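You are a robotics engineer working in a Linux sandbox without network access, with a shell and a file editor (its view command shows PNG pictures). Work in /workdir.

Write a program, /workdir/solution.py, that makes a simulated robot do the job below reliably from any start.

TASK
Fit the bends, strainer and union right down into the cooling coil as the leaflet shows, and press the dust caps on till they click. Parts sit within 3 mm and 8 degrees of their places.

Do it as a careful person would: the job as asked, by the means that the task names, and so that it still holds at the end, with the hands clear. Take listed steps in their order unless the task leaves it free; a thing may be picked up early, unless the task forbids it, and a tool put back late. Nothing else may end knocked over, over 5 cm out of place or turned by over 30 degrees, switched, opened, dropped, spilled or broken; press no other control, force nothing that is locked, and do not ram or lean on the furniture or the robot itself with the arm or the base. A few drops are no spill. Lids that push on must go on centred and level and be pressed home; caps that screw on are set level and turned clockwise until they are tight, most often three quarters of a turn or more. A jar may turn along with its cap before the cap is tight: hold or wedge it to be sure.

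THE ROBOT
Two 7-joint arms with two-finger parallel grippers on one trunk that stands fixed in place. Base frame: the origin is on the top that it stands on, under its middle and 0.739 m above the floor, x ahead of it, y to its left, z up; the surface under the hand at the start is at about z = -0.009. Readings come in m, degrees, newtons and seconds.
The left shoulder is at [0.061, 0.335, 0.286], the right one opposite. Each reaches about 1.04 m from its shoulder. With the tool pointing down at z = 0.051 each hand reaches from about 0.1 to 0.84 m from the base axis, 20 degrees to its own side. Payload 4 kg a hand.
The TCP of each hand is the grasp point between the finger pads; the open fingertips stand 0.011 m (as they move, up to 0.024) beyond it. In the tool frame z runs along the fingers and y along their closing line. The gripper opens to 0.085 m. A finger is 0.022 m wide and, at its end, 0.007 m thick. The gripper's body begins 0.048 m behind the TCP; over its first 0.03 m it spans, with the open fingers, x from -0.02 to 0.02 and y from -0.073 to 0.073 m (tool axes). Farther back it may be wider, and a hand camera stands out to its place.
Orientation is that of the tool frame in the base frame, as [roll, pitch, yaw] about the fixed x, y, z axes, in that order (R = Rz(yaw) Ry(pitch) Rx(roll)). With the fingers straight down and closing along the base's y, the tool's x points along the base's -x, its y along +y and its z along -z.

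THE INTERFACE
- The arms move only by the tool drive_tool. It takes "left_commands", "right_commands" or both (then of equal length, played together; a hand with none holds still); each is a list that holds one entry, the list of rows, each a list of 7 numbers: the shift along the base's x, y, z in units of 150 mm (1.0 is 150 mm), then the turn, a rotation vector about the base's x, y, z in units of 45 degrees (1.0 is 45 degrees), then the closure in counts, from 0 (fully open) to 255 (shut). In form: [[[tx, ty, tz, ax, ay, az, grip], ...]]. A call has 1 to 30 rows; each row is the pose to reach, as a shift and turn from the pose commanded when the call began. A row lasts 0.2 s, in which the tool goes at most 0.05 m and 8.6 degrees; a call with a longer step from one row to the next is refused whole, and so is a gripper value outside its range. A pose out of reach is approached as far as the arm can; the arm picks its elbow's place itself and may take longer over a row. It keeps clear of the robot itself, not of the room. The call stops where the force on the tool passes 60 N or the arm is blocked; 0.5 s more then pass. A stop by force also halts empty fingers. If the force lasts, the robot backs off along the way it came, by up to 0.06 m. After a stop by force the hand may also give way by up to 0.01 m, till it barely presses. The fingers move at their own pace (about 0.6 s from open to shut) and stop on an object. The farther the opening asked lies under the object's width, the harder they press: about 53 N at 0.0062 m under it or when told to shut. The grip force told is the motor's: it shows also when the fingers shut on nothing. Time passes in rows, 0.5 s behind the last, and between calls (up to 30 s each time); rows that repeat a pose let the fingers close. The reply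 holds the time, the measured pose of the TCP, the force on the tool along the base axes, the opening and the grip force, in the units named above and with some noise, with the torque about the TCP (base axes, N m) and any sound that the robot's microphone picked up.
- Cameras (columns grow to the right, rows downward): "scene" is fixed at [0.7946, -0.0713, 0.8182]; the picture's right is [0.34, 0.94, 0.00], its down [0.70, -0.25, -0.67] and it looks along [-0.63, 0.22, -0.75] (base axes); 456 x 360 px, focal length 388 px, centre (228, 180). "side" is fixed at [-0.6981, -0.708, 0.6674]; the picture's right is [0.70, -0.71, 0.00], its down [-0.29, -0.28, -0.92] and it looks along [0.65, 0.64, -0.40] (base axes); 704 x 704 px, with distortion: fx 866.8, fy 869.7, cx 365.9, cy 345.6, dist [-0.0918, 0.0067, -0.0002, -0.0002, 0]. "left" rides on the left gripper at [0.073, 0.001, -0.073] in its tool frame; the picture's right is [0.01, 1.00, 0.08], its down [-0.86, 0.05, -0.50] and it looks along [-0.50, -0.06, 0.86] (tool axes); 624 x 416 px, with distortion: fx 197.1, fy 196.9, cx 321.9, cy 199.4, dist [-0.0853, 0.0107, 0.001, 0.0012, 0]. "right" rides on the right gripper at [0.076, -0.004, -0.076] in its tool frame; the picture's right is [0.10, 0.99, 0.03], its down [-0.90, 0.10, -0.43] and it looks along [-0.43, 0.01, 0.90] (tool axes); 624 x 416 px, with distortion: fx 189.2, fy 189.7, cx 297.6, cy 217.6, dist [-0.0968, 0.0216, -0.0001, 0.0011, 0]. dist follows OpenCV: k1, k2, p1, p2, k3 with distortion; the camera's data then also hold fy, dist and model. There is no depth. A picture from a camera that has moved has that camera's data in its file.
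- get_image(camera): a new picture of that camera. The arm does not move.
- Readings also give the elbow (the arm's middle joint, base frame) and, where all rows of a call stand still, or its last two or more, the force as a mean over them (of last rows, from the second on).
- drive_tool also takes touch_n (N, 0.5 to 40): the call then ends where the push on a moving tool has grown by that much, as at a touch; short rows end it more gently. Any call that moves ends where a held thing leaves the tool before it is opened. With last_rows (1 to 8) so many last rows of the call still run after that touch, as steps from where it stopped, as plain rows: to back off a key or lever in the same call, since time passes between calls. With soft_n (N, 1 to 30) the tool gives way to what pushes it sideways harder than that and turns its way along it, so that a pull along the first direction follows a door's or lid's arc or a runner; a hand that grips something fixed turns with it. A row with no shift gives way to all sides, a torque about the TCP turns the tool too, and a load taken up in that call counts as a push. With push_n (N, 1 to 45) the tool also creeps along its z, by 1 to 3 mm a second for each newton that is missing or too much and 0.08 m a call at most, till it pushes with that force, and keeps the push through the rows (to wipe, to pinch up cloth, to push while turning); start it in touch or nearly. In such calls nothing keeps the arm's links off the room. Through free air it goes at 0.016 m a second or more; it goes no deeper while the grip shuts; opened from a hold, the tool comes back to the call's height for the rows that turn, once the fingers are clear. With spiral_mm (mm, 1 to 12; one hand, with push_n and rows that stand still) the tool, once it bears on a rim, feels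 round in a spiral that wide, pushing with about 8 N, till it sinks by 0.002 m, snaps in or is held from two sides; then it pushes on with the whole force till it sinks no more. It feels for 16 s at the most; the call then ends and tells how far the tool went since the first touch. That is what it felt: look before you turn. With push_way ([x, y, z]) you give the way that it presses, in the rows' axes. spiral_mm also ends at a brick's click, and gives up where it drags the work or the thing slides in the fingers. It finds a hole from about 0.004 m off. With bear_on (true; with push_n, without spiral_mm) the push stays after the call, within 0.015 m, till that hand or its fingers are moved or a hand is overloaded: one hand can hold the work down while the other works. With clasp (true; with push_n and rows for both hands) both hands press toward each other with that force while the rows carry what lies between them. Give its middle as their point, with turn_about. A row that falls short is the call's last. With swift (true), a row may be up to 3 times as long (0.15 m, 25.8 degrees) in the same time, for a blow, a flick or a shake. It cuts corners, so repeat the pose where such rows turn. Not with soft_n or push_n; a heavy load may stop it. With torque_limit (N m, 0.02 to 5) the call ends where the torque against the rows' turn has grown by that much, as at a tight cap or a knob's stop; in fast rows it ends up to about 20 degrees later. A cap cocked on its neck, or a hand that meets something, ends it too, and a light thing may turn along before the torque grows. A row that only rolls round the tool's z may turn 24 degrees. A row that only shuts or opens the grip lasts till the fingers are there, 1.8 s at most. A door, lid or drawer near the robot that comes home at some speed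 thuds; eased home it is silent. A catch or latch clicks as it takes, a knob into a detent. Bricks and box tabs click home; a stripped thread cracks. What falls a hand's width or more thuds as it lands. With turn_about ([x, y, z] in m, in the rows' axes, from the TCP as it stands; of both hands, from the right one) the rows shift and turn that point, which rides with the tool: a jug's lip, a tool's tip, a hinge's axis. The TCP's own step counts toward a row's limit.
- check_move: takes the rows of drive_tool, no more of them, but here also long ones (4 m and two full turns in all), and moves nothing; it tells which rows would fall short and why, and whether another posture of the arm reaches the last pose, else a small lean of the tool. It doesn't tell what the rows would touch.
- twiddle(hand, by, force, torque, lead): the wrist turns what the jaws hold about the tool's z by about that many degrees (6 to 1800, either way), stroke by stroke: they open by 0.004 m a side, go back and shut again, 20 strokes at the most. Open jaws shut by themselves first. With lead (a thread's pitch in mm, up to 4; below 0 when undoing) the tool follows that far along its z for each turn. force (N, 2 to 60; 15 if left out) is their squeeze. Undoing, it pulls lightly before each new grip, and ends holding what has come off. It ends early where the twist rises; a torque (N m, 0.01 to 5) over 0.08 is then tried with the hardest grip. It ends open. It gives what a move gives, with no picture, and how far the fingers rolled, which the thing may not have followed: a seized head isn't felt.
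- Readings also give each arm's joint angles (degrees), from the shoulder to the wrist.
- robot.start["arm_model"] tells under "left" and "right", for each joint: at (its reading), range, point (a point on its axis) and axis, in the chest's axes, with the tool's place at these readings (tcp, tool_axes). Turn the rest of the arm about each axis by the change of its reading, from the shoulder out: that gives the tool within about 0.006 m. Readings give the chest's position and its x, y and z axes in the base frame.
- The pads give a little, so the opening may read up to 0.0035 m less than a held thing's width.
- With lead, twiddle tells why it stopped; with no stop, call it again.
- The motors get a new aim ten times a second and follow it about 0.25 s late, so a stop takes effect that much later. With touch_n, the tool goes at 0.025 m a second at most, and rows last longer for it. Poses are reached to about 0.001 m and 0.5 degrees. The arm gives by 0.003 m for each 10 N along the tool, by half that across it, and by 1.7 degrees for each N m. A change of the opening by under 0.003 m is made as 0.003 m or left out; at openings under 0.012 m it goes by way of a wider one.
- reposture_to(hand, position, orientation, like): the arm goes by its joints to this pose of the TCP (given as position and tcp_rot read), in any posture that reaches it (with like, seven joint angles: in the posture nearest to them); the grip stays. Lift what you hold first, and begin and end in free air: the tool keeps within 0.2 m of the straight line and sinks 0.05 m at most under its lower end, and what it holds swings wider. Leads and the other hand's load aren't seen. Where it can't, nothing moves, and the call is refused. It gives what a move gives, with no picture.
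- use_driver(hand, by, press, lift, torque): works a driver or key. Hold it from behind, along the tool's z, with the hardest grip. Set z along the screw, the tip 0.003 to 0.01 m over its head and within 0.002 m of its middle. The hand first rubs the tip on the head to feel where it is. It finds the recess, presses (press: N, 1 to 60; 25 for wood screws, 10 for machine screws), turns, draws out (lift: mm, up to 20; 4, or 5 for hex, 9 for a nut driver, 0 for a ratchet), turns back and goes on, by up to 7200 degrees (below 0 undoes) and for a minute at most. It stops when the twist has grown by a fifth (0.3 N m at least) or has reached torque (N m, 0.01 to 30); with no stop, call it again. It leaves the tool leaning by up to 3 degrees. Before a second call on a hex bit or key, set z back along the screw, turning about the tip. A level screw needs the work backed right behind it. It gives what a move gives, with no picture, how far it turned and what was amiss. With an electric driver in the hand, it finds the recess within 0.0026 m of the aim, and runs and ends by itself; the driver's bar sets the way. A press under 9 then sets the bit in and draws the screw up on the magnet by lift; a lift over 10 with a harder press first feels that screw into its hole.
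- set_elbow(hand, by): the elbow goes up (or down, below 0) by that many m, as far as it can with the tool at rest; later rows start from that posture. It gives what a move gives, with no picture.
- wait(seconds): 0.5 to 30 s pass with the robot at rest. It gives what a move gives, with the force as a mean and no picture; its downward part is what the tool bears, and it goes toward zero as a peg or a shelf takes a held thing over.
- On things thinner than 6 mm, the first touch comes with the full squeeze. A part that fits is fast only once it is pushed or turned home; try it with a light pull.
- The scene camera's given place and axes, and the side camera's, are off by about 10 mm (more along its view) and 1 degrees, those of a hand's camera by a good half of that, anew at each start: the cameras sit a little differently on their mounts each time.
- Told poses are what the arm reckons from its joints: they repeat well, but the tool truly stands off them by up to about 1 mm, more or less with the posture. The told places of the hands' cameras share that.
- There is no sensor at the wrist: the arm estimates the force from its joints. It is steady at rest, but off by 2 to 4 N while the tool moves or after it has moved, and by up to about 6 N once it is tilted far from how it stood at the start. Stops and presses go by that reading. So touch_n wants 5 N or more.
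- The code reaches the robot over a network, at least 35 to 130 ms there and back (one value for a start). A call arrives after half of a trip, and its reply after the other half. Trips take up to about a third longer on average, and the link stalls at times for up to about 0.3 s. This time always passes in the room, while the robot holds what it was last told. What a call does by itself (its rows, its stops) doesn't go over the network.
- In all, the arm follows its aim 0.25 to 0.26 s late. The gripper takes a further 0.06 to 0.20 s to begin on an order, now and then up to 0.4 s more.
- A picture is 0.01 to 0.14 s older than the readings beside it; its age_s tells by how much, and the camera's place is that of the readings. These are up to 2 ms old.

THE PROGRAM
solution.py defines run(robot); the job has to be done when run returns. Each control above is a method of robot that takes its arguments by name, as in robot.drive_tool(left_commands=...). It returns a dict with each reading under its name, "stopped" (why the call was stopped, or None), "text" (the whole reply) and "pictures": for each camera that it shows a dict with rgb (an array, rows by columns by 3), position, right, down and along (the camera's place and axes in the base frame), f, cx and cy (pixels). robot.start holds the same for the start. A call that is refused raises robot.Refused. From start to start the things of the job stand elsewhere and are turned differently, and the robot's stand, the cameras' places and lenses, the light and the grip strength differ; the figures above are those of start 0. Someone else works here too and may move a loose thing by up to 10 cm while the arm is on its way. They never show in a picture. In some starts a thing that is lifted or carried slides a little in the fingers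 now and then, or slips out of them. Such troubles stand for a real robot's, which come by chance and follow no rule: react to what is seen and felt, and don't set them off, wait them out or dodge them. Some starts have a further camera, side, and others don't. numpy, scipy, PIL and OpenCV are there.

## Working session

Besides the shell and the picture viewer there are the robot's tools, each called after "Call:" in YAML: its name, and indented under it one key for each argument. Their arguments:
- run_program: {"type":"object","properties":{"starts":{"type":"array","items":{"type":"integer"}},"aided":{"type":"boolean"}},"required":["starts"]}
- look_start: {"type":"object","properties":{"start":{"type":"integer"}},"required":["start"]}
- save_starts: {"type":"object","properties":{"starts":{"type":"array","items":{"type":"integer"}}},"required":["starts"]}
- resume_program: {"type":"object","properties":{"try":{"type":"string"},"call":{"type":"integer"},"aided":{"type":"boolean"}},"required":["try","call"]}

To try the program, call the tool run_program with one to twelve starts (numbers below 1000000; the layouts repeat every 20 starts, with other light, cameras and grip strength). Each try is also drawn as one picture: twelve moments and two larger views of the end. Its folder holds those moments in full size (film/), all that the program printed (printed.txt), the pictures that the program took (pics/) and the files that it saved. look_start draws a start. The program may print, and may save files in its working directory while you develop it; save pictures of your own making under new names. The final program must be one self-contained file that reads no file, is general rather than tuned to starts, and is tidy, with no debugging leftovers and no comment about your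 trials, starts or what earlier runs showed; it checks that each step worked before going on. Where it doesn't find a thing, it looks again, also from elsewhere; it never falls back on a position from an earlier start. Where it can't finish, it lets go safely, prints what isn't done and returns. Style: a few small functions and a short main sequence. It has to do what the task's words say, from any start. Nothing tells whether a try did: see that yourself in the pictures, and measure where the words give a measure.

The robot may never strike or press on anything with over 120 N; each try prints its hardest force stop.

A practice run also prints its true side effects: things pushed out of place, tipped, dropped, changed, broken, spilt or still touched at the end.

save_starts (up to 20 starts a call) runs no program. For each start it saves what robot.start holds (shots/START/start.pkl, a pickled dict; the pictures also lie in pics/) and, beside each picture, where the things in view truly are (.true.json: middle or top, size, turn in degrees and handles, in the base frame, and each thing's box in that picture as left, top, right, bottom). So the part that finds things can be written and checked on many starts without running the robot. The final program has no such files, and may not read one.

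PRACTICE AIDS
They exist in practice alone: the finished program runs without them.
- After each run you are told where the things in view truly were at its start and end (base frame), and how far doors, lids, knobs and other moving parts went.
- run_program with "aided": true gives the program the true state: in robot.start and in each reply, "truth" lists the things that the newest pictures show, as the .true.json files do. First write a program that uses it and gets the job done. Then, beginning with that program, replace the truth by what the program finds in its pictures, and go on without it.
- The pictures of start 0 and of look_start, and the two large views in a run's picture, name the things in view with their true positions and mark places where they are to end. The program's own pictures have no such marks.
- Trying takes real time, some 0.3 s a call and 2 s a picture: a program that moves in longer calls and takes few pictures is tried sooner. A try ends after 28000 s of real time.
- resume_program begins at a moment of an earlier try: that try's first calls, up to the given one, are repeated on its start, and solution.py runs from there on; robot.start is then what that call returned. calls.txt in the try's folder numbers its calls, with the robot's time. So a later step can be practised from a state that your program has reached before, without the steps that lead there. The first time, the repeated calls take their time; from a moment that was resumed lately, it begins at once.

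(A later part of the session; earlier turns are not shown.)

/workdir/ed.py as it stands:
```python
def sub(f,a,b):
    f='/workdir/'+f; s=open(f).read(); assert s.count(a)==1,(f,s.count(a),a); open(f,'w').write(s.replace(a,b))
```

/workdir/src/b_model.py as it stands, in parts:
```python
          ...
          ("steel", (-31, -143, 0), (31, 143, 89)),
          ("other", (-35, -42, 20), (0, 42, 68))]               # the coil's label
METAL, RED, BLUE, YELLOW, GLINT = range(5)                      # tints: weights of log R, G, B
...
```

```bash
cd /workdir && cat src/c_vision2.py
```

```text
# ---------------------------------------------------------------- finding the parts

VOXEL, SIGHT, FAINT = 3.5 * MM, 0.5, 0.15
FREE, FLAT = (10, 10, 10, 20, 20, 20), (10, 10, 0, 0, 0, 20)    # slack of a fit, mm and degrees


def draw(image, rings):
    for pair in zip(rings, rings[1:]):
        cv2.fillConvexPoly(image, cv2.convexHull(np.vstack(pair)), 1)


class Cutout:
    """A view with a mark for each pixel and tint: 1 a part, -1 the bench, 0 covered."""

    def __init__(self, view, bench):
        self.view, self.blocks = view, bench.blocks()
        points = view.sight_points()
        depth, hit = view.cast(points, self.blocks)
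        covers = np.vstack([view.robot_balls, bench.cups()])
        self.surfaces = np.array([surface for surface, _, _ in self.blocks])
        shown = (depth < SIGHT + 0.1) & (self.surfaces != "other")[hit]
        shown &= ~np.array([view.behind(row, covers) for row in points])
        tints = np.log(view.rgb + 8) @ TINTS.T
        usual = self.usual(tints[shown], hit[shown])
        self.tints, excess = tints - usual[0], tints - cv2.dilate(usual[hit], np.ones((3, 3)))
        excess[..., METAL] = length(excess[..., [METAL, YELLOW]].clip(0))
        marks = np.clip(1.5 * (excess / np.maximum(0.35 * cv2.dilate(excess, np.ones((5, 5))), 0.2) - 1), -1, 1)
        marks, glints = marks[..., [METAL, RED, BLUE]].copy(), marks[..., [GLINT]]
        glints = np.minimum(glints, cv2.dilate(marks, np.ones((9, 9))))
        marks = cv2.morphologyEx(np.maximum(marks, glints), cv2.MORPH_CLOSE, np.ones((3, 3)))
        self.marks, self.depth = marks * shown[..., None], np.minimum(depth, SIGHT) * shown

    def usual(self, tints, hit):
        """The tints that each block has in this view."""
        surfaces = self.surfaces
        usual = np.tile(np.median(tints, 0), (len(surfaces), 1))
        for surface in ("table", "board", "wood", "steel"):
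            own = (surfaces == surface)[hit]
            if own.sum() > 300:
                usual[(surfaces == surface) | (surface == "table")] = np.percentile(tints[own], 70, 0)
        usual[:, METAL] = np.maximum(usual[:, METAL], usual[surfaces == "board", METAL])
        usual[:, RED:GLINT] = np.maximum(usual[:, RED:GLINT], usual[surfaces == "table", RED:GLINT])
        return usual

    def without(self, parts):
        """The same with these parts covered."""
        covered, other = np.zeros(self.depth.shape, np.uint8), copy(self)
        for part in parts:
            if angle(carry(inverse(self.view.frame()), part.middle()), Z) < 70:
                draw(covered, np.rint(self.view.pixels(part.skin())).astype(np.int32))
        shown = cv2.dilate(covered, np.ones((5, 5))) == 0
        other.marks, other.depth = self.marks * shown[..., None], self.depth * shown
        return other

    def read(self, points):
        """The marks at these points; 0 for those that are hidden."""
        column, row = np.rint(np.clip(self.view.pixels(points), -1, self.depth.shape[::-1])).astype(int).T + 1
        shown = length(points - self.view.frame()[:3, 3]) < np.pad(self.depth, 1)[row, column] + MM
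        return np.pad(self.marks, ((1, 1), (1, 1), (0, 0)))[row, column] * shown[:, None]

    def shape(self, part):
        """A part's visible skin, drawn large: the drawing, the skin, its cells, a cell's pixel."""
        skin, centres = part.skin(), part.balls()[:, :3]
        sunk = np.any([box_gap(frame, corners, centres) < 0
                       for surface, frame, corners in self.blocks if surface == "wood"], 0)
        skin = skin if sunk.mean() > 0.6 else skin[~sunk]
        pixels = self.view.pixels(skin)
        cell = np.ptp(pixels, axis=(0, 1)).max() / 150
        origin = pixels.min((0, 1)) - 8 * cell
        cells = np.rint((pixels - origin) / cell).astype(np.int32)
        drawing = np.zeros((167, 167), np.float32)
        draw(drawing, cells)
        return drawing, skin.reshape(-1, 3), cells.reshape(-1, 2), (origin, cell)

    def support(self, part):
        """Sums over a part's visible area (mm2): of its marks, of 1, and of two tints."""
        drawing, _, _, (origin, cell) = self.shape(part)
        pixels = origin + np.argwhere(drawing[::4, ::4])[:, ::-1] * 4 * cell
        distance = length(part.middle() - self.view.frame()[:3, 3])
        shown = sample(self.depth, pixels, 0) > distance - 0.02
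        marks = sample(self.marks[..., part.kind.tint], pixels[shown], 0)
        tints = [sample(self.tints[..., k], pixels[shown][marks > 0.9], 0).sum() for k in (YELLOW, METAL)]
        return np.r_[marks.sum(), shown.sum(), tints] * (4 * cell * self.view.pixel_size(part.middle()) / MM) ** 2

    def edges(self, part, reach):
        """For each point on a part's outline: the edge's offset (pixels), its clearness, and how
        the outline moves as the part shifts (per mm) and turns (per degree)."""
        drawing, skin, cells, _ = self.shape(part)
        column, row = cells.T
        rim = np.flatnonzero(cv2.erode(drawing, np.ones((3, 3)))[row, column] == 0)
        rim = rim[np.unique(cells[rim] // 6, axis=0, return_index=True)[1]]
        slope = np.dstack(np.gradient(cv2.GaussianBlur(drawing, (0, 0), 2.5))[::-1])
        points, normals = skin[rim], -unit(slope[row[rim], column[rim]])
        pixels, steps = self.view.pixels(points), np.arange(-reach - 1.5, reach + 1.6, 0.25)
        across = pixels[:, None] + normals[:, None] * steps[:, None]
        sums = np.cumsum(sample(self.marks[..., part.kind.tint], across, 0), 1)
        fall = (2 * sums[:, 6:-6] - sums[:, :-12] - sums[:, 12:]) / 12
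        best = (fall * (1 - 0.3 * (steps[6:-6] / reach) ** 2)).argmax(1)
        shown = sample(self.depth, across, 0).min(1) > length(points - self.view.frame()[:3, 3]) - 0.015
        shift = ((self.view.pixels(points[:, None] + np.eye(3) * MM) - pixels[:, None]) * normals[:, None]).sum(-1)
        turn = np.radians(np.cross(points - part.middle(), shift)) / MM
        return np.c_[steps[6:-6][best] + 0.125, np.clip(2.5 * fall.max(1) - 0.4, 0, 1), shift, turn][shown]


def coloured_space(cutouts, bench):
    """The points over the bench that have a part's colour in nearly all views that show them."""
    across = np.arange(-0.3, 0.3, VOXEL), np.arange(-0.52, 0.52, VOXEL)
    heights = np.arange(-0.009, 0.135, VOXEL)
    low = grid(*across, heights[heights < 0.07])
    on_coil = grid(across[0][abs(across[0]) < 0.06], across[1][abs(across[1]) < 0.17], heights[heights >= 0.07])
    points = carry(bench.frame, np.vstack([low.reshape(-1, 3), on_coil.reshape(-1, 3)]))
    votes = np.zeros((len(points), 2), np.int8)
    for cutout in cutouts:
        marks = cutout.read(points).max(1)
        votes += np.c_[marks > 0, marks < -0.5]
        likely = votes[:, 1] < 2 + votes[:, 0] // 4
        points, votes = points[likely], votes[likely]
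    points = points[votes[:, 0] >= 3 + 3 * votes[:, 1]]
    for surface, frame, corners in bench.blocks():
        points = points[box_gap(frame, corners, points) > (4 * MM if surface == "other" else MM)]
    return points


def clumps(points):
    pairs = cKDTree(points).sparse_distance_matrix(cKDTree(points), 1.5 * VOXEL)
    labels = connected_components(pairs)[1]
    return [points[labels == k] for k, size in enumerate(np.bincount(labels)) if 20 < size < 2500]


def all_edges(cutouts, part, reach):
    return np.vstack([np.zeros((0, 8)), *(cutout.edges(part, reach) for cutout in cutouts)])


def fit_part(cutouts, part, slack, reaches=(5, 3, 2, 2)):
    """Move a part within the slack onto its edges."""
    slack = np.r_[slack, 0.3]
    for reach in reaches:
        rows = all_edges(cutouts, part, reach)
        offsets, weights = rows[:, 0], rows[:, 1]
        terms = np.c_[rows[:, 2:], np.ones(len(rows))] * slack
        for _ in range(5):
            change = np.linalg.solve(terms.T * weights @ terms + 3 * np.eye(7), terms.T * weights @ offsets)
            weights = rows[:, 1] / (1 + ((terms @ change - offsets) * 3 / reach) ** 2)
        change *= slack
        part = part.moved(change[:3] * MM, turned(change[3:6]))
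    return part


def support(cutouts, part):
    """How well the views bear a part out: as an area (mm2) and as a share of its own, up to 1."""
    marked, area, *tints = np.sum([np.full(4, 1e-6), *(cutout.support(part) for cutout in cutouts)], 0)
    marked *= np.exp(-(wrap(np.degrees(np.arctan2(*tints)) - part.kind.hue) / 50) ** 2)
    marked *= np.mean(np.r_[0, all_edges(cutouts, part, 1.5)[:, 1]])
    return marked / max(len(cutouts), 1), marked / (area + 1)


def showing(cutouts, point):
    """The nearest of the views that show a point."""
    near = [cutout for cutout in cutouts if cutout.view.shows(point)]
    return sorted(near, key=lambda cutout: length(cutout.view.frame()[:3, 3] - point))[:9]


def absent(cutouts, part, others):
    """Whether the views show mostly bench where a part should be."""
    sums = [cutout.without(others).support(part) for cutout in showing(cutouts, part.middle())]
    marked, area, *_ = np.sum([np.zeros(4), *sums], 0)
    note('absent?', part.kind.name, round(marked / (area + 1), 2), round(area)) #DBG
    return area > 50 and marked < -0.1 * area


def levelled(part):
    """The part turned the least way so that it stands or lies flat."""
    axes = part.frame[:3, :3]
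    flat = axes[:, 0] if part.kind is BEND else unit(np.cross(axes[:, 2], np.cross(Z, axes[:, 2])))
    up = max((axes[:, 2], -axes[:, 2], flat, -flat), key=lambda axis: axis[2])
    return part.moved(0, turned(unit(np.cross(up, Z)) * angle(up, Z)))


def grounded(part, bench):
    """The part set down on what is under it; an upright one may stand in a rack's holes."""
    skin = carry(inverse(bench.frame), part.skin()) / bench.scale / MM
    spots, drops = skin.mean(1)[:, :2], []
    for margin, holes in product((-3, 3), {False, angle(part.frame[:3, 2], Z) < 35}):
        tops = [np.where((abs(spots - np.add(low, high)[:2] / 2) < np.subtract(high, low)[:2] / 2 + margin).all(1),
                         high[2], -99) for surface, low, high in BLOCKS if not (holes and surface == "wood")]
        drops.append((np.max(tops, 0) - skin[..., 2].min(1)).max())
    return part.moved(Z * min(drops, key=lambda drop: abs(drop + 2)) * MM * bench.scale)


def locate(cutouts, bench, guess):
    """Fit a part to the views, flat unless they clearly show it aslant."""
    free = fit_part(cutouts, guess, FREE)
    level = fit_part(cutouts, levelled(free), (10, 10, 10, 0, 0, 20), (3,))
    fits = [fit_part(cutouts, grounded(part, bench), FLAT, (3, 2)) for part in (level, free)]
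    fits += [free] * int(free.middle()[2] > bench.point(Z * RIM)[2])
    for part, trust in zip(fits, (1, 0.88, 0.88)):
        part.area, part.share = trust * np.array(support(cutouts, part))
    return max(fits, key=lambda part: part.area)


def right_way_round(cutouts, cap):
    """Turn a cap's pose so that its open end is the darker one."""
    def brightness(end, outward):
        cutout = min(cutouts, key=lambda cutout: angle(cutout.view.frame()[:3, 3] - end, outward))
        if angle(cutout.view.frame()[:3, 3] - end, outward) > 72:
            return 0.65
        image, pixels = cutout.view.rgb.max(-1), cutout.view.pixels
        return sample(image, pixels([end]), 0)[0] / sample(image, pixels(cap.skin()), 1).mean()

    axis = cap.frame[:3, 2]
    note('ends', round(angle(axis, Z)), brightness(cap.frame[:3, 3], -axis), brightness(2 * cap.middle() - cap.frame[:3, 3], axis)) #DBG
    if brightness(cap.frame[:3, 3], -axis) > brightness(2 * cap.middle() - cap.frame[:3, 3], axis):
        cap.frame = cap.moved(0, turned(180 * cap.frame[:3, 0])).frame


def outside(points, balls):
    return (cdist(points, balls[:, :3]) - balls[:, 3]).min(1)


def attitudes(kind, scale, clump):
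    """A few poses in which a part of this kind would fill a clump of points."""
    clump, options = clump[::len(clump) // 120 + 1], []
    for turn, tilt, spin in product(range(0, 360, 30), (0, 30, 60, 90, 120), range(0, kind.symmetry, 30)):
        part = Part(kind, pose(axes=rot("ZYZ", (turn, tilt, spin))), scale)
        balls = part.balls()
        shift = clump.mean(0) - np.average(balls[:, :3], 0, balls[:, 3] ** 2)
        for _ in range(3):
            gaps = cdist(clump - shift, balls[:, :3]) - balls[:, 3]
            shift += 2 * np.mean(unit(clump - shift - balls[gaps.argmin(1), :3]) * gaps.min(1).clip(0)[:, None], 0)
        misfit = gaps.min(1).clip(0).mean() + 0.2 * (gaps.min(0) + balls[:, 3]).mean()
        options.append((misfit - 0.5 * MM * (tilt == 0), part.moved(shift)))
    chosen = []
    for _, part in sorted(options, key=lambda option: option[0]):
        if len(chosen) < 3 and all(angle(part.frame[:3, 2], other.frame[:3, 2]) > 50 for other in chosen):
            chosen.append(part)
    return chosen


def best_set(options, points, wanted):
    """The wanted parts that together explain most without sharing any point."""
    rows = np.vstack([np.transpose([outside(points, part.balls()) < -MM for part in options]),
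                      [[(part.kind is kind) / wanted.count(kind) for part in options] for kind in wanted]])
    chosen = milp([-part.area for part in options], integrality=1, bounds=(0, 1),
                  constraints=(np.unique(rows, axis=0), 0, 1.01)).x
    return [part for part, taken in zip(options, chosen) if taken > 0.5]


def find_parts(cutouts, bench):
    """The loose parts that these views show."""
    cutouts = [cutout.without(bench.fitted()) for cutout in cutouts]
    wanted = [step.kind for step in bench.to_do()]
    points = rest = coloured_space(cutouts, bench)
    options, found = [], []
    for _ in range(3):
        for clump, kind in product(clumps(rest), dict.fromkeys(wanted)):
            near = showing(cutouts, clump.mean(0))
            if len(near) > 2 and np.mean([cutout.read(clump)[:, kind.tint] > 0 for cutout in near]) > 0.1:
                options += [locate(near, bench, guess) for guess in attitudes(kind, bench.scale, clump)]
        global OPTIONS; OPTIONS = options #DBG
        options = [part for part in options if part.share > FAINT]
        before, found = found, best_set(options, points, wanted) if options else []
        if len(found) in (len(wanted), len(before)):
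            break
        rest = points[outside(points, np.vstack([part.balls() for part in found])) > 1.5 * VOXEL]
    for part in found: part.rivals = sorted([(round(float(p.area / part.area), 2), p.kind.name) for p in options if length(p.middle() - part.middle()) < .02 and (p.kind is not part.kind or angle(p.frame[:3,2], part.frame[:3,2]) > 30)])[::-1][:2] #DBG
    return found
```

```bash
cd /workdir && cat src/d_plan.py src/e_arm.py
```

```text
# ---------------------------------------------------------------- planning

HOVER, STAND_OFF = 0.05, 0.014
LEANS = (0, 15, -15, 30, -30, 45, -45, 60, -60, 90, -90)
SPARE_SPOTS = [(0.11, y, 0) for y in (0, -0.1, 0.1, -0.2, -0.28)] + [
    (-0.06, -0.22, 0), (0.02, -0.41, -0.012), (0.12, -0.41, -0.012)]


class Room:
    """All that one arm has to keep clear of."""

    def __init__(self, arm, bench, without=None):
        self.arm, self.blocks, self.costs = arm, bench.blocks(), {}
        things = [STAND, arm.other.parked_balls(), bench.cups(),
                  *(part.balls() for part in bench.others(without))]
        self.balls, self.middle = np.vstack(things), bench.point((0.05, 0, 0))
        self.firsts = np.cumsum([0] + [len(thing) for thing in things[:-1]])

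    def gaps(self, balls):
        """The gap between these balls and each obstacle."""
        centres, radii = balls[:, :3], balls[:, 3]
        boxes = [(box_gap(frame, corners, centres) - radii).min() for _, frame, corners in self.blocks]
        rest = (cdist(centres, self.balls[:, :3]) - radii[:, None]).min(0) - self.balls[:, 3]
        return np.r_[boxes, np.minimum.reduceat(rest, self.firsts)]

    def arm_gaps(self, tool, width, load=None):
        joints = posture(self.arm.side, tool)
        if joints is None:
            return np.array([-1.0])
        _, elbow, wrist, _ = skeleton(self.arm.side, joints)
        hand = np.vstack([self.arm.hand(width)] + ([load.balls()] if load else []))
        return self.gaps(np.vstack([rod(elbow, wrist, 0.05), placed(tool, hand)]))

    def cost(self, tool, widths):
        """How awkward it is to open or shut the fingers at this pose; inf where they can't."""
        key = (np.r_[tool.ravel(), widths].round(4) + 0.0).tobytes()
        if key not in self.costs:
            self.costs[key] = np.inf
            gaps = np.inf
            for at, width in ((tool, widths[0]), (tool, widths[1]), (hover(tool), widths[1])):
                gaps = np.minimum(gaps, self.arm_gaps(at, width))
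                if gaps.min() < 0.8 * MM:
                    return np.inf
            failures = sum(length(turn_of(tool @ inverse(old))) < 20
                           and length(tool[:3, 3] - old[:3, 3]) < 0.02 for old in self.arm.failed)
            self.costs[key] = (3 * np.exp(-gaps / (4 * MM)).sum() + (lean(tool) / 30) ** 2
                               + (tool[2, 1] / 0.15) ** 2 + 4 * failures)
        return self.costs[key]

    def route(self, start, goal, width, load=None):
        """Poses that lead up, across by the joints, and down to the goal; None if none is free."""
        side, margin = self.arm.side, 0.012 if load else 0.025
        for inward, height in product((0, 0.03, 0.06), np.arange(0.1, 0.42, 0.025)):
            top_a, top_b = (shifted(end, Z * max(height - end[2, 3], 0)
                                    + unit((self.middle - end[:3, 3]) * (1, 1, 0)) * inward)
                            for end in (start, goal))
            a, b = posture(side, top_a), posture(side, top_b)
            if a is None or b is None:
                continue
            across = [skeleton(side, q)[3] for q in np.linspace(a, b, int(abs(b - a).max() / 6) + 3)]
            upright = line(start, top_a, 0.02) + line(top_b, goal, 0.02)
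            if (all(self.arm_gaps(at, width, load).min() > margin for at in across)
                    and all(self.arm_gaps(at, width).min() > -MM for at in upright)):
                return across
        return None


def lean(tool):
    return angle(tool[:3, 2], -Z)


def hover(tool):
    return tool @ pose(-Z * HOVER)


@dataclass
class Plan:
    """How to take a part (hold: the tool's pose in the part's frame) and where to bring it."""
    cost: float
    arm: object
    part: Part
    hold: np.ndarray
    width: float
    opening: float
    goal: np.ndarray
    seats: bool = False


def holds(part):
    """The ways to hold a part: cost, the tool's pose in the part's frame, the width held."""
    for grip, slant in product(part.kind.grips, LEANS):
        width, axes = grip.width * MM * part.scale, grip.axes @ rot("y", slant)
        for extra, aside, overlap in ((0, 0, grip.overlap), (2, 0, 4.5), (3, 7.5, 3.5), (3, -7.5, 3.5)):
            reach = np.array([aside * MM, 0, overlap * MM * part.scale - fingertip(width)])
            hold = pose(np.multiply(grip.centre, MM * part.scale) + axes @ reach, axes)
            for twin in part.kind.twins():
                yield grip.cost + extra, twin @ hold, width


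def better_plan(best, arms, bench, part, goals):
    """The least awkward way to bring a part to one of these poses in one grip, if it beats best."""
    rooms = [Room(arm, bench, part) for arm in arms]
    for (cost, hold, width), room in product(sorted(holds(part), key=lambda h: h[0]), rooms):
        arm, take = room.arm, part.frame @ hold
        cost += 0.7 * arm.parked
        if lean(take) > 66 or cost + (lean(take) / 30) ** 2 >= best.cost:
            continue
        suitable = [goal for goal in goals if goal[2, :3] @ hold[:3, 2] < -0.4]
        if not suitable:
            continue
        taking, opening = min((room.cost(take, (width, width + play)) + extra, width + play)
                              for play, extra in ((14 * MM, 0), (6 * MM, 2)))
        if cost + taking >= best.cost:
            continue
        for goal in suitable:
            put = goal @ hold
            total = cost + taking + room.cost(put, (width, width + 6 * MM))
            if total < best.cost:
                total += abs(posture(arm.side, put) - posture(arm.side, take)).max() / 120
            if (total < best.cost - 0.2 and room.route(take, put, width, part.at(inverse(hold)))
                    and room.route(arm.tool, hover(take), opening)):
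                best = Plan(total, arm, part, hold, width, opening, goal)
    return best


def spare_poses(arms, bench, part, tilts):
    """Poses in which the part, tilted so, can be set down on a free spot."""
    room, goals = Room(arms[0], bench, part), []
    for spot in bench.point(SPARE_SPOTS):
        free = room.gaps(rod(spot + Z * 0.035, spot + Z * 0.05, 0.03, 2)).min() > 0
        if free and length(spot - part.middle()) > 0.04:
            for tilt, turn in product(tilts, range(0, 360, 30)):
                laid = part.at(pose(axes=rot("yz", (tilt, turn))))
                goals.append(shifted(laid.frame, spot - np.r_[laid.middle()[:2], laid.skin()[..., 2].min()]))
    return goals


def plan_step(arms, bench, step):
    """The next move toward a step: seat a part, or else stand or lay it down for a better grip."""
    parts = [part for part in bench.loose if part.kind is step.kind]
    seats = [bench.seated(step).frame @ twin for twin in step.kind.twins()]
    plan = Plan(60, *[None] * 6)
    for tilts in ((), (0,), (90, -90)):
        for part in parts:
            goals = spare_poses(arms, bench, part, tilts) if tilts else seats
            plan = better_plan(plan, arms, bench, part, goals)
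        if plan.arm:
            plan.seats = not tilts
            return plan
    raise Setback(f"no {step.kind.name} " + ("can be gripped" if parts else "is to be seen"))


# ---------------------------------------------------------------- the arms

class Arm:
    """One arm. Its offset makes the poses that it tells agree with those of the other arm."""

    def __init__(self, robot, name):
        self.robot, self.name, self.side = robot, name, 1 if name == "left" else -1
        self.other, self.load, self.parked, self.failed = None, None, False, []
        self.opening, self.offset, self.mount = WIDE_OPEN, np.zeros(3), np.zeros(6)
        self.rest = pose((0.36, 0.5 * self.side, 0.45), rot("z", -60 * self.side) @ DOWN)
        self.read(robot.start)
        self.aim, camera = self.tool, robot.start["pictures"][name]
        self.camera = carry(inverse(self.tool), camera["position"] - 0.012 * np.array(camera["along"]))

    def read(self, reply):
        own = {key[len(self.name) + 1:]: np.array(reply[key]) for key in reply if key.startswith(self.name)}
        self.tool = pose(own["position"] + self.offset, rot("xyz", own["tcp_rot"]))
        self.force, self.width, self.joints = own["ft_force"], float(own["width"]), own["joint angles"]
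        self.stopped, self.text = reply.get("stopped"), reply.get("text", "")

    def command(self, control, **arguments):
        try:
            self.read(control(**arguments))
        except self.robot.Refused as refusal:
            raise Setback(f"the {self.name} arm cannot go there ({refusal})") from None

    def heard_click(self):
        return any(row.startswith("heard") and ("snap" in row or "click" in row)
                   for row in self.text.splitlines())

    def hand(self, width):
        return np.vstack([hand_balls(width), np.r_[self.camera, 0.025]])

    def parked_balls(self):
        shoulder, elbow, wrist, tool = skeleton(self.side, posture(self.side, self.rest))
        return np.vstack([rod(shoulder, elbow, 0.06), rod(elbow, wrist, 0.055),
                          rod(wrist, tool[:3, 3], 0.08)])

    def look(self):
        picture = self.robot.get_image(camera=self.name)["pictures"][self.name]
        fingers = hand_balls(self.width)
        fingers = placed(self.tool, fingers[fingers[:, 2] > -0.09])
        return View(picture, self.offset, self.mount, np.vstack([fingers, STAND, self.other.parked_balls()]))

    def drive(self, path, **options):
        """Run through these poses; stops early where the robot does."""
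        count = round(255 * (1 - self.opening / WIDE_OPEN))
        for first in range(0, len(path), 30):
            poses = path[first:first + 30]
            rows = [[*((at[:3, 3] - self.aim[:3, 3]) / 0.15).tolist(),
                     *(turn_of(at @ inverse(self.aim)) / 45).tolist(), count] for at in poses]
            self.command(self.robot.drive_tool, **{f"{self.name}_commands": [rows]}, **options)
            way, self.aim = unit(poses[-1][:3, 3] - self.aim[:3, 3]), poses[-1]
            if "on the row's line" in self.text:
                self.aim = shifted(self.aim, way * (way @ (self.tool - self.aim)[:3, 3]))
            elif self.stopped or "short by" in self.text:
                self.aim = self.tool
            if self.load and self.width < 5 * MM:
                self.load = None
                raise Setback("the part slipped out of the fingers")
            if self.stopped:
                break

    def move(self, *goals, step=0.04):
        """Go straight from pose to pose through free air."""
        path = [at for a, b in zip([self.aim, *goals], goals) for at in line(a, b, step)]
        self.drive(path + path[-1:])
        if self.stopped or length((self.tool - goals[-1])[:3, 3]) > 0.012:
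            self.aim = self.tool
            raise Setback(f"the {self.name} arm did not get through ({self.stopped})")

    def feel(self, goal, newtons, step):
        """Go toward a pose till the tool meets something; tells how far it is still off."""
        for _ in range(2):
            self.drive(line(self.aim, goal, step) + [goal], touch_n=newtons)
            if not self.stopped or self.heard_click():
                break
        return length((self.tool - goal)[:3, 3])

    def settle(self):
        """Work off what the arm misses its aim by in free air."""
        goal = self.aim
        for gain in (0.8, 0.6):
            miss = inverse(goal) @ self.tool
            if length(miss[:3, 3]) > 0.8 * MM or length(turn_of(miss)) > 0.8:
                self.aim = goal @ pose(miss[:3, 3] * gain, turned(turn_of(miss) * gain))
                self.move(goal)

    def set_fingers(self, opening):
        if opening != self.opening:
            self.opening = min(opening, WIDE_OPEN)
            self.drive([self.aim] * 4)

    def swing(self, goal):
        """Go by the joints, through free air, into the elbow-up posture at this pose."""
        self.command(self.robot.reposture_to, hand=self.name, position=(goal[:3, 3] - self.offset).tolist(),
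                     orientation=Rotation.from_matrix(goal[:3, :3]).as_euler("xyz", degrees=True).tolist(),
                     like=posture(self.side, goal).tolist())
        self.aim = self.tool if self.stopped else goal
        if self.stopped:
            raise Setback(f"the {self.name} arm did not get through ({self.stopped})")

    def park(self):
        if not self.parked:
            if self.tool[2, 3] < 0.24:
                self.drive(line(self.aim, shifted(self.aim, Z * (0.27 - self.tool[2, 3]))))
            self.swing(self.rest)
            self.parked = True

    def travel(self, bench, goal):
        """Go to a pose round all obstacles, with the other arm out of the way."""
        across = Room(self, bench).route(self.tool, goal, self.width, self.load)
        if not across:
            raise Setback(f"no free way for the {self.name} arm")
        self.other.park()
        self.parked = False
        if self.load:
            self.move(*across, goal)
            return
        if across[0][2, 3] > self.tool[2, 3] + 2 * MM:
            self.move(across[0])
        self.swing(across[-1])
        if length(goal[:3, 3] - self.aim[:3, 3]) > 0.1 * MM:
            self.move(goal)

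    def look_at(self, bench, target, heading, height, slant=0.42):
        """A view of a point from about this heading and height; None where the arm has none."""
        room = Room(self, bench)
        for higher, turn in product(height + np.array([0, 0.035, 0.07, 0.12]), (0, 20, -20)):
            axes = rot("z", heading + turn) @ DOWN
            tool = pose(target + axes[:, 0] * (slant * (higher + 0.075) - 0.08) + Z * higher, axes)
            if room.arm_gaps(tool, self.width).min() > 0.02 and room.route(self.tool, tool, self.width):
                with suppress(Setback):
                    self.travel(bench, tool)
                    return self.look()
        return None

    def look_round(self, bench, looks):
        """Views for these (target, heading, height), taken in the order of the wrist's roll."""
        def roll(look):
            x, y, _ = look[0] - SHOULDER * (1, self.side, 1)
            return self.side * wrap(np.degrees(np.arctan2(y, x)) - look[1] - 180)

        self.set_fingers(WIDE_OPEN)
        looks = sorted(looks, key=roll, reverse=bool(self.joints[6] > 0))
        return [view for look in looks if (view := self.look_at(bench, *look))]
```

```bash
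cd /workdir && cat src/f_job.py; cat c.sh tools.py t_lib.py tf.sh t_find.py ed.py
```

```text
# ---------------------------------------------------------------- getting to know the bench

def find_bench(arm):
    arm.other.park()
    for x, y, z, heading in ((0.33, 0.02, 0.3, 0), (0.36, -0.08, 0.32, -20), (0.3, 0.12, 0.34, 0),
                             (0.3, 0.02, 0.32, -160)):
        with suppress(Setback):
            arm.swing(pose((x, y, z), rot("z", heading) @ DOWN))
            if bench := spot_coil(arm.look()):
                return bench
    raise Setback("the coil is not to be seen")


def touch_rim(arm, bench):
    """The height of the sockets' rims, felt with the shut fingers."""
    arm.set_fingers(0)
    for socket, heading in product(FAR[[3, 5, 1]], (90, 0, 180)):
        axes = bench.frame[:3, :3] @ rot("z", heading * arm.side) @ DOWN
        tool = pose(bench.point(socket) + Z * fingertip(0), axes)
        with suppress(Setback):
            arm.travel(bench, shifted(tool, Z * 0.015))
            arm.feel(shifted(tool, -Z * 0.012), 6, 1.5 * MM)
            height, touched = arm.tool[2, 3] - fingertip(0), arm.stopped
            arm.move(hover(tool))
            if touched:
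                return height
    raise Setback("the coil is not where it was seen")


def calibrate(arm, bench):
    """Learn how the hand's camera truly sits, and where the coil stands, by sight and touch."""
    slack, views = [20, 20, 20, 4, 6, 10, 10, 10, 1, 1, 1], []
    for turn in (0, 35, -35):
        views += arm.look_round(bench, [
            (bench.point((0, y, RIM)), (heading + turn) * arm.side, height) for y, heading, height in (
                (-0.06, 5, 0.07), (0.06, 15, 0.16), (0, 90, 0.1), (0.05, 170, 0.07), (-0.05, 180, 0.16))])
        if len(views) >= 4 and fit_coil(views, bench, slack, (24, 6, 0)):
            bench.frame = shifted(bench.frame, Z * (touch_rim(arm, bench) - bench.point(Z * RIM)[2]))
            slack[2] = 0
            fit_coil(views, bench, slack, (6, 0))
            return views
    raise Setback(f"the {arm.name} camera does not show the coil clearly")


def view_from_above(arm, bench, x, y, headings=range(0, 360, 60)):
    return arm.look_round(bench, [(bench.point((x, y, 0)), heading, 0.24) for heading in headings])


def view_closely(arm, bench, point, headings=range(45, 360, 90)):
    views = arm.look_round(bench, [(point, heading, 0.07, 0.85) for heading in headings])
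    return [Cutout(view, bench) for view in views]


def examine(arm, bench, part):
    """Take a close look at how a part lies; tells whether it is there at all."""
    cutouts = view_closely(arm, bench, part.middle())
    if len(cutouts) < 3:
        cutouts += view_closely(arm.other, bench, part.middle())
    cutouts = [cutout.without(bench.others(part)) for cutout in cutouts]
    if len(cutouts) < 2:
        return True
    guesses, is_cap = [part], part.kind.tint != METAL
    if is_cap:
        guesses += [part.moved(0, rot("yz", attitude) @ part.frame[:3, :3].T)
                    for attitude in ((0, 0), (90, 0), (90, 45), (90, 90), (90, 135))]
    seen = max((locate(cutouts, bench, guess) for guess in guesses), key=lambda fit: fit.area)
    note('examine', part.kind.name, len(cutouts), ((seen.middle() - part.middle()) / MM).round(1), [(round(angle(p.frame[:3, 2], Z)), round(p.area)) for p in [locate(cutouts, bench, guess) for guess in guesses]], round(seen.share, 2)) #DBG
    if seen.share > FAINT:
        part.frame = seen.frame
        if is_cap:
            right_way_round(cutouts, part)
    return seen.share > FAINT


def take_stock(arms, bench, views):
    """Find the loose parts in these views, and farther afield where some are missing."""
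    cutouts = [Cutout(view, bench) for view in views]
    for farther in ([], [(0.12, 0.05), (-0.13, 0.12), (-0.08, 0.46), (0.14, 0.42)]):
        for arm, (x, y) in product(arms, farther):
            views = view_from_above(arm, bench, x, y * arm.side, range(30, 360, 90))
            cutouts += [Cutout(view, bench) for view in views]
        bench.loose = find_parts(cutouts, bench)
        bench.loose = [part for part in sorted(bench.loose, key=lambda part: -part.middle()[1])
                       if not part.needs_close_look()
                       or examine(arms[int(part.middle()[1] > bench.frame[1, 3])], bench, part)]
        if len(bench.loose) == len(bench.to_do()):
            break


def get_to_know(arms):
    right, left = arms
    bench = find_bench(right)
    views = calibrate(right, bench) + view_from_above(right, bench, 0, -0.25)
    seen_from_left = copy(bench)
    left_views = calibrate(left, seen_from_left)
    left.offset = bench.point(Z * RIM) - seen_from_left.point(Z * RIM)
    for view in left_views:
        view.told = shifted(view.told, left.offset)
    views += left_views + view_from_above(left, bench, 0, 0.25)
    find_neighbours(views, bench)
    take_stock(arms, bench, views)
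    return bench


def check_coil(arm, bench):
    """Look the coil over and reopen each step whose part is not in its place."""
    cutouts = view_closely(arm, bench, bench.point(Z * (RIM + 0.04)), range(0, 360, 60))
    follow_coil(cutouts, bench)
    bench.done = [step for step in bench.done if not absent(cutouts, bench.seated(step), bench.fitted(step))]
    return [cutout.view for cutout in cutouts]


def follow_coil(cutouts, bench):
    """The board may creep a little while it is worked on."""
    if cutouts:
        covers = [part.balls() for part in bench.fitted()]
        fit_coil([cutout.view for cutout in cutouts], bench, [2, 2, 0, 0.3] + [0] * 7, (8, 0), covers)


def follow_fitting(arm, bench, step):
    """Take the coil's place from the fitting that is about to be capped."""
    fitting = bench.seated(step)
    cutouts = [cutout.without(bench.fitted(step)) for cutout in view_closely(arm, bench, fitting.middle())]
    seen = fit_part(cutouts, fitting, (2, 2, 0, 0, 0, 0))
    note('fitting', ((seen.middle() - fitting.middle()) / MM).round(1), support(cutouts, seen)) #DBG
    if support(cutouts, seen)[1] < FAINT:
        raise Setback(f"the {step.name} is not in its place")
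    bench.frame = shifted(bench.frame, seen.middle() - fitting.middle())


# ---------------------------------------------------------------- moving the parts

def pick(plan, bench):
    arm, part, take = plan.arm, plan.part, plan.part.frame @ plan.hold
    arm.set_fingers(plan.opening)
    arm.travel(bench, hover(take))
    if absent([Cutout(arm.look(), bench)], part, bench.others(part)):
        raise Setback(f"the {part.kind.name} has been moved")
    arm.settle()
    if arm.feel(take, 10, 5 * MM) > 3 * MM:
        raise Setback(f"the fingers met something beside the {part.kind.name}")
    miss = (inverse(take) @ arm.tool)[:3, 3] * (1, 0, 1)
    arm.set_fingers(0)
    if abs(arm.width + MM - plan.width) > 3.5 * MM:
        raise Setback(f"the fingers missed the {part.kind.name}")
    if arm.feel(shifted(arm.aim, Z * 0.025), 12, 5 * MM) > 5 * MM:
        arm.feel(take, 6, 2 * MM)
        raise Setback(f"the {part.kind.name} does not come free")
    bench.loose.remove(part)
    arm.load = part.at(inverse(plan.hold @ pose(miss)))


def let_go(arm):
    arm.load = None
    arm.set_fingers(arm.width + 7 * MM)
    arm.move(hover(arm.aim), step=0.02)


def set_down(arm, bench, goal):
    put, part = goal @ inverse(arm.load.frame), arm.load.at(goal)
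    arm.travel(bench, shifted(put, Z * 0.025))
    arm.feel(put, 5, MM)
    bench.loose.append(part)
    let_go(arm)


def press(arm, put, clicks):
    """Push the held part down to its seat; tells whether it went home, and how far it is short."""
    rest = arm.force
    arm.feel(put, 6, 1.5 * MM)
    clicked, entry, entry_aim = arm.heard_click(), arm.tool, arm.aim
    for _ in range(25):
        short, push = arm.tool[2, 3] - put[2, 3], arm.force - rest
        enough = 11 if short > 5.5 * MM else 50 if clicks else 25 if short > 2 * MM else 8
        if clicked or push[2] > enough or short < -5 * MM:
            break
        aside = (0.6 * (entry - arm.tool)[:3, 3] + push * 0.05 * MM) * (1, 1, 0)
        arm.drive([shifted(arm.aim, aside - Z * 2.5 * MM)] * 2)
        clicked = arm.heard_click()
    if clicked:
        arm.drive([shifted(arm.aim, -Z * 2 * MM)] * 2)
    arm.drive(line(arm.aim, shifted(entry_aim, Z * (arm.tool - entry)[2, 3]), 0.01))
    return clicked or -5 * MM < short < (2.5 if clicks else 5.5) * MM and push[2] > enough, short


def insert(plan, bench, step):
    arm, above = plan.arm, Z * (SOCKET_DEPTH + STAND_OFF)
    put = plan.goal @ inverse(arm.load.frame)
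    arm.travel(bench, shifted(put, above))
    if step.fitting:
        held = arm.load.at(arm.tool @ arm.load.frame)
        seen = fit_part([Cutout(arm.look(), bench)], held, (0, 0, 5, 0, 0, 0), (10, 5, 3))
        note('slide', ((held.middle() - seen.middle()) / MM).round(1)) #DBG
        put = shifted(put, np.clip(held.middle() - seen.middle() - MM, 0, 8 * MM))
    for aside in (0, 1.7, -1.7, 3.4, -3.4, 0, 5, -5):
        aim = shifted(put, unit(np.cross(put[:3, 1], Z)) * aside * MM)
        arm.move(shifted(aim, above))
        arm.settle()
        home, short = press(arm, aim, clicks=bool(step.fitting))
        note('press', aside, home, round(short / MM, 1)) #DBG
        if home:
            bench.done.append(step)
            let_go(arm)
            return
        put = shifted(put, Z * np.clip(short - SOCKET_DEPTH, 0, 5 * MM))    # it slid in the fingers
        arm.move(shifted(aim, above), step=0.01)
    raise Setback(f"the {step.kind.name} does not go home")


def confirm(arm, bench, step):
    part = bench.seated(step)
    cutouts = view_closely(arm, bench, part.middle(), (60, 180, 300))
    follow_coil(cutouts, bench)
    if absent(cutouts, part, bench.fitted(step)):
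        raise Setback(f"the {step.kind.name} did not stay in its place")


def advance(arms, bench, step):
    """Seat the part for a step, or set it out so that it can be seated."""
    plan = plan_step(arms, bench, step)
    if plan.part.needs_close_look():
        if step.fitting:
            follow_fitting(plan.arm, bench, step.fitting)
        if not examine(plan.arm, bench, plan.part):
            raise Setback(f"the {step.kind.name} has been moved")
        plan = plan_step(arms, bench, step)
    try:
        pick(plan, bench)
        if plan.seats:
            insert(plan, bench, step)
        else:
            set_down(plan.arm, bench, plan.goal)
    except Setback:
        back_out(plan, bench)
        raise
    if plan.seats:
        confirm(plan.arm, bench, step)
    if not bench.to_do():
        check_coil(plan.arm, bench)


def back_out(plan, bench):
    """Put back what the hand holds, as gently as can be, and draw the hand away."""
    arm = plan.arm
    arm.failed.append(plan.part.frame @ plan.hold)
    with suppress(Setback):
        if arm.load:
            set_down(arm, bench, plan.part.frame)
            return
    with suppress(Setback):
        if arm.load:
            arm.feel(shifted(arm.aim, -Z * arm.aim[2, 3]), 6, 4 * MM)
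        let_go(arm)


# ---------------------------------------------------------------- the job

def pipe_up(arms, bench):
    setbacks = 0
    for _ in range(40):
        if not bench.to_do() or setbacks > 10:
            break
        step = bench.to_do()[0]
        try:
            advance(arms, bench, step)
        except Setback as setback:
            print(f"{step.name}: {setback}; looking again")
            setbacks += 1
            views = check_coil(min(arms, key=lambda arm: arm.parked), bench)
            views += [view for arm in arms for view in view_from_above(arm, bench, 0, 0.25 * arm.side)]
            take_stock(arms, bench, views)


def run(robot):
    arms = right, left = Arm(robot, "right"), Arm(robot, "left")
    right.other, left.other = left, right
    to_do = STEPS
    try:
        bench = get_to_know(arms)
        try:
            pipe_up(arms, bench)
        finally:
            to_do = bench.to_do()
    except Setback as setback:
        print(setback)
    for arm in arms:
        with suppress(Setback):
            arm.park()
    print("Not done: " + ", ".join(step.name for step in to_do) if to_do else "All parts are fitted.")
#!/bin/bash
sed -E "s/ +/ /g; s/fit\.//g; s/ q \[[^]]*\]//; s/'head pan[^]]*\]',? ?//; s/\.move//; s/\.drive//; s/ \[\]//; s/\[ /[/g" | cut -c1-${1:-170}
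import json, glob, pickle, numpy as np, cv2
def truth(s):
    out={}
    for f in sorted(glob.glob(f'/workdir/shots/{s}/pics/*.true.json')):
        for t in json.load(open(f))['things']:
            out[(t['name'],tuple(t['centre']))]=t
    return list(out.values())
def start(s): return pickle.load(open(f'/workdir/shots/{s}/start.pkl','rb'))
def sheet(ims, cols, name):
    h=max(i.shape[0] for i in ims); w=max(i.shape[1] for i in ims)
    rows=(len(ims)+cols-1)//cols
    S=np.zeros((rows*h,cols*w,3),np.uint8)
    for k,i in enumerate(ims):
        if i.ndim==2: i=np.dstack([i]*3)
        S[k//cols*h:k//cols*h+i.shape[0],k%cols*w:k%cols*w+i.shape[1]]=i
    cv2.imwrite(name,S[...,::-1])
def project(p,P):
    P=np.asarray(P,float); d=P-np.asarray(p['position'])
    z=d@np.asarray(p['along']); x=d@np.asarray(p['right'])/z; y=d@np.asarray(p['down'])/z
    if 'dist' in p:
        k1,k2,p1,p2,k3=p['dist']; r=x*x+y*y; g=1+r*(k1+r*(k2+r*k3))
        x,y=x*g+2*p1*x*y+p2*(r+2*x*x), y*g+p1*(r+2*y*y)+2*p2*x*y
    return np.stack([p['cx']+p['f']*x,p['cy']+p.get('fy',p['f'])*y],-1)
SETS=[1001,0,3,6,10,5016,12,15]
def data(s): return pickle.load(open(glob.glob(f'/workdir/runs/00[56]_start{s}/log.pkl')[0],'rb'))
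def crop(p,P,k=3,n=300,im=None):
    u=project(p,P); return cv2.warpAffine(p['rgb'] if im is None else im,np.array([[-k,0,n/2+k*u[0]],[0,-k,n/2+k*u[1]]]),(n,n),flags=cv2.INTER_CUBIC)
np.set_printoptions(precision=4,suppress=True,linewidth=200)
def log(run,s): return pickle.load(open(f'/workdir/runs/{run:03d}_start{s}/log.pkl','rb'))
from tools import *
import tools,prog,time,sys,warnings; warnings.simplefilter("ignore")
from prog import *
KIND={'bend':BEND,'strainer':STRAINER,'union':UNION,'red dust':RED_CAP,'blue dust':BLUE_CAP}
BYNAME={s.kind.name:s.kind for s in STEPS}
def view(v): return View(v['picture'],v.get('offset',np.zeros(3)),v['mount'].copy(),v['balls'])
def bench_of(v,T=None):
    b=v['bench']; B=Bench(b['frame'].copy(),b['scale'],b['basket'],b['leaflet'],[Part(BYNAME[n],f,b['scale']) for n,f in b['loose']],[STEPS[i] for i in b['done']])
    if T:
        g=lambda n:[t for t in T if n in t['name']][0]
        t=g('basket'); l=carry(inverse(B.frame),t['centre']); B.basket=(l[1]-t['size'][1]/2,t['foot_top_z'][1]-B.frame[2,3])
        t=g('leaflet'); l=carry(inverse(B.frame),t['centre']); a=t['yaw']+90-turn_of(B.frame)[2]; l-=rot('z',a)@X*.0965; B.leaflet=(l[0],l[1],a)
    return B
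def report(P,T,verbose=False):
    T=[(k,t) for n,k in KIND.items() for t in T if n in t['name']]; E=[]
    for k,t in T:
        q=min([p for p in P if p.kind is k],key=lambda p:length(p.middle()-t['centre']),default=None)
        if q is None or length(q.middle()-t['centre'])>.02: print('   MISSING',k.name,t['centre'],t['tilt'],[(p.kind.name,((p.middle()-t['centre'])/MM).round(),round(angle(p.frame[:3,2],Z)),'%.2f'%p.share,[(float(a),b) for a,b in p.rivals]) for p in P if length(p.middle()-t['centre'])<.03]); continue
        e=(q.middle()-t['centre'])/MM; tilt=angle(q.frame[:3,2],Z)
        dy=wrap(2*(np.degrees(np.arctan2(q.frame[1,1],q.frame[0,1]))-t['yaw']))/2 if k is BEND else 0
        sc=q.share; riv=getattr(q,'rivals',[])
        E.append([*e,dy,sc])
        if verbose or length(e)>2.5 or abs(dy)>4 or (abs(t['tilt']-tilt)>4 and 'cap' not in k.name) or sc<.35 or (riv and riv[0][0]>.85 and ('cap' not in k.name or riv[0][1]!=k.name)):
            print('  ',k.name,e.round(1),'yaw %.0f tilt %.0f/%d'%(dy,tilt,t['tilt']),'%.2f'%sc,[(float(a),b) for a,b in riv])
    for p in P:
        if min(length(p.middle()-t['centre']) for k,t in T if k is p.kind)>.02: print('   FALSE',p.kind.name,p.middle().round(3),round(angle(p.frame[:3,2],Z)),'%.2f'%p.share,round(p.area),[(float(a),b) for a,b in p.rivals])
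    E=np.array(E); print('   n',len(P),'mean',E.mean(0).round(2),'sd',E.std(0).round(2),flush=True)
#!/bin/bash
export OMP_NUM_THREADS=1 OPENBLAS_NUM_THREADS=1
python3 build.py dev.py >/dev/null; echo "$@" | tr ' ' '\n' | xargs -P2 -I{} sh -c 'python3 t_find.py {} > /tmp/tf_$(echo {} | tr / _) 2>&1'
for a in "$@"; do cat /tmp/tf_$(echo $a | tr / _); done
from t_lib import *
for a in sys.argv[1:]:
    r,s=map(int,a.split('/')); D=log(r,s); V=[v for v in D['views'] if v['who'].startswith(('view_half','calibrate'))]
    b=bench_of(V[-1],D['truth']); t=time.time(); o=np.r_[b.basket,b.leaflet]; find_neighbours([view(v) for v in V],b); print('nb',((np.r_[b.basket,b.leaflet]-o)*[1e3,1e3,1e3,1e3,1]).round(1),'%.0fs'%(time.time()-t),end=' '); P=find_parts([Cutout(view(v),b) for v in V],b); print(a,'%.0fs'%(time.time()-t)); report(P,D['truth'])
    F=[p for p in prog.OPTIONS if min(length(p.middle()-q.middle()) for q in P)>.03 and p.share>.08]; print('   spurious',[(p.kind.name,carry(inverse(b.frame),p.middle()).round(3),round(float(p.share),2)) for p in sorted(F,key=lambda p:-p.share)[:3]])
def sub(f,a,b):
    f='/workdir/'+f; s=open(f).read(); assert s.count(a)==1,(f,s.count(a),a); open(f,'w').write(s.replace(a,b))
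```

```bash
cd /workdir && python3 - <<'E'
import ed
ed.sub('src/b_model.py','("other", (-35, -42, 20), (0, 42, 68))','("other", (-51, -44, 20), (0, 44, 68))')
ed.sub('t_find.py',"('view_half','calibrate')","('view_half','calibrate','get_to_know.calibrate','get_to_know.view_from')")
E
./tf.sh 8/2 9/1 9/3 9/4 9/5 9/6
```

```text
nb [ 1.9 -1.7 -2.  -2.2 -1.1] 2s 8/2 22s
   bend [ 1.1 -0.7 -0.2] yaw 0 tilt 0/0 0.30 []
   bend [ 1.4  0.1 -0.2] yaw -1 tilt 0/0 0.32 []
   n 11 mean [ 0.22  0.18 -0.1   0.16  0.49] sd [1.04 0.59 0.14 0.85 0.16]
   spurious []
nb [ 2.3 -3.1 -3.6 -0.2  0.2] 2s 9/1 22s
   n 11 mean [-0.41  0.1  -0.52 -0.32  0.69] sd [0.55 0.37 0.16 0.82 0.1 ]
   spurious []
nb [ 0.  -2.1 -1.9 -1.5  0.4] 2s 9/3 19s
   n 11 mean [ 0.1   0.19 -0.39  0.69  0.58] sd [0.38 0.45 0.3  0.64 0.11]
   spurious []
nb [ 0.8 -1.8 -4.9 -0.4 -0.9] 2s 9/4 22s
   n 11 mean [ 0.03  0.21 -0.4   0.17  0.61] sd [0.55 0.73 0.19 0.37 0.11]
   spurious []
nb [ 1.3 -2.7 -3.9 -3.5 -0. ] 2s 9/5 23s
   n 11 mean [ 0.49 -0.56  0.35  0.51  0.56] sd [1.37 0.7  0.34 0.63 0.14]
   spurious []
nb [ 0.7 -0.4 -4.4 -1.8 -0.2] 2s 9/6 24s
   n 11 mean [ 0.7   0.82 -0.61 -0.23  0.69] sd [0.51 0.45 0.28 0.45 0.08]
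   spurious []
```

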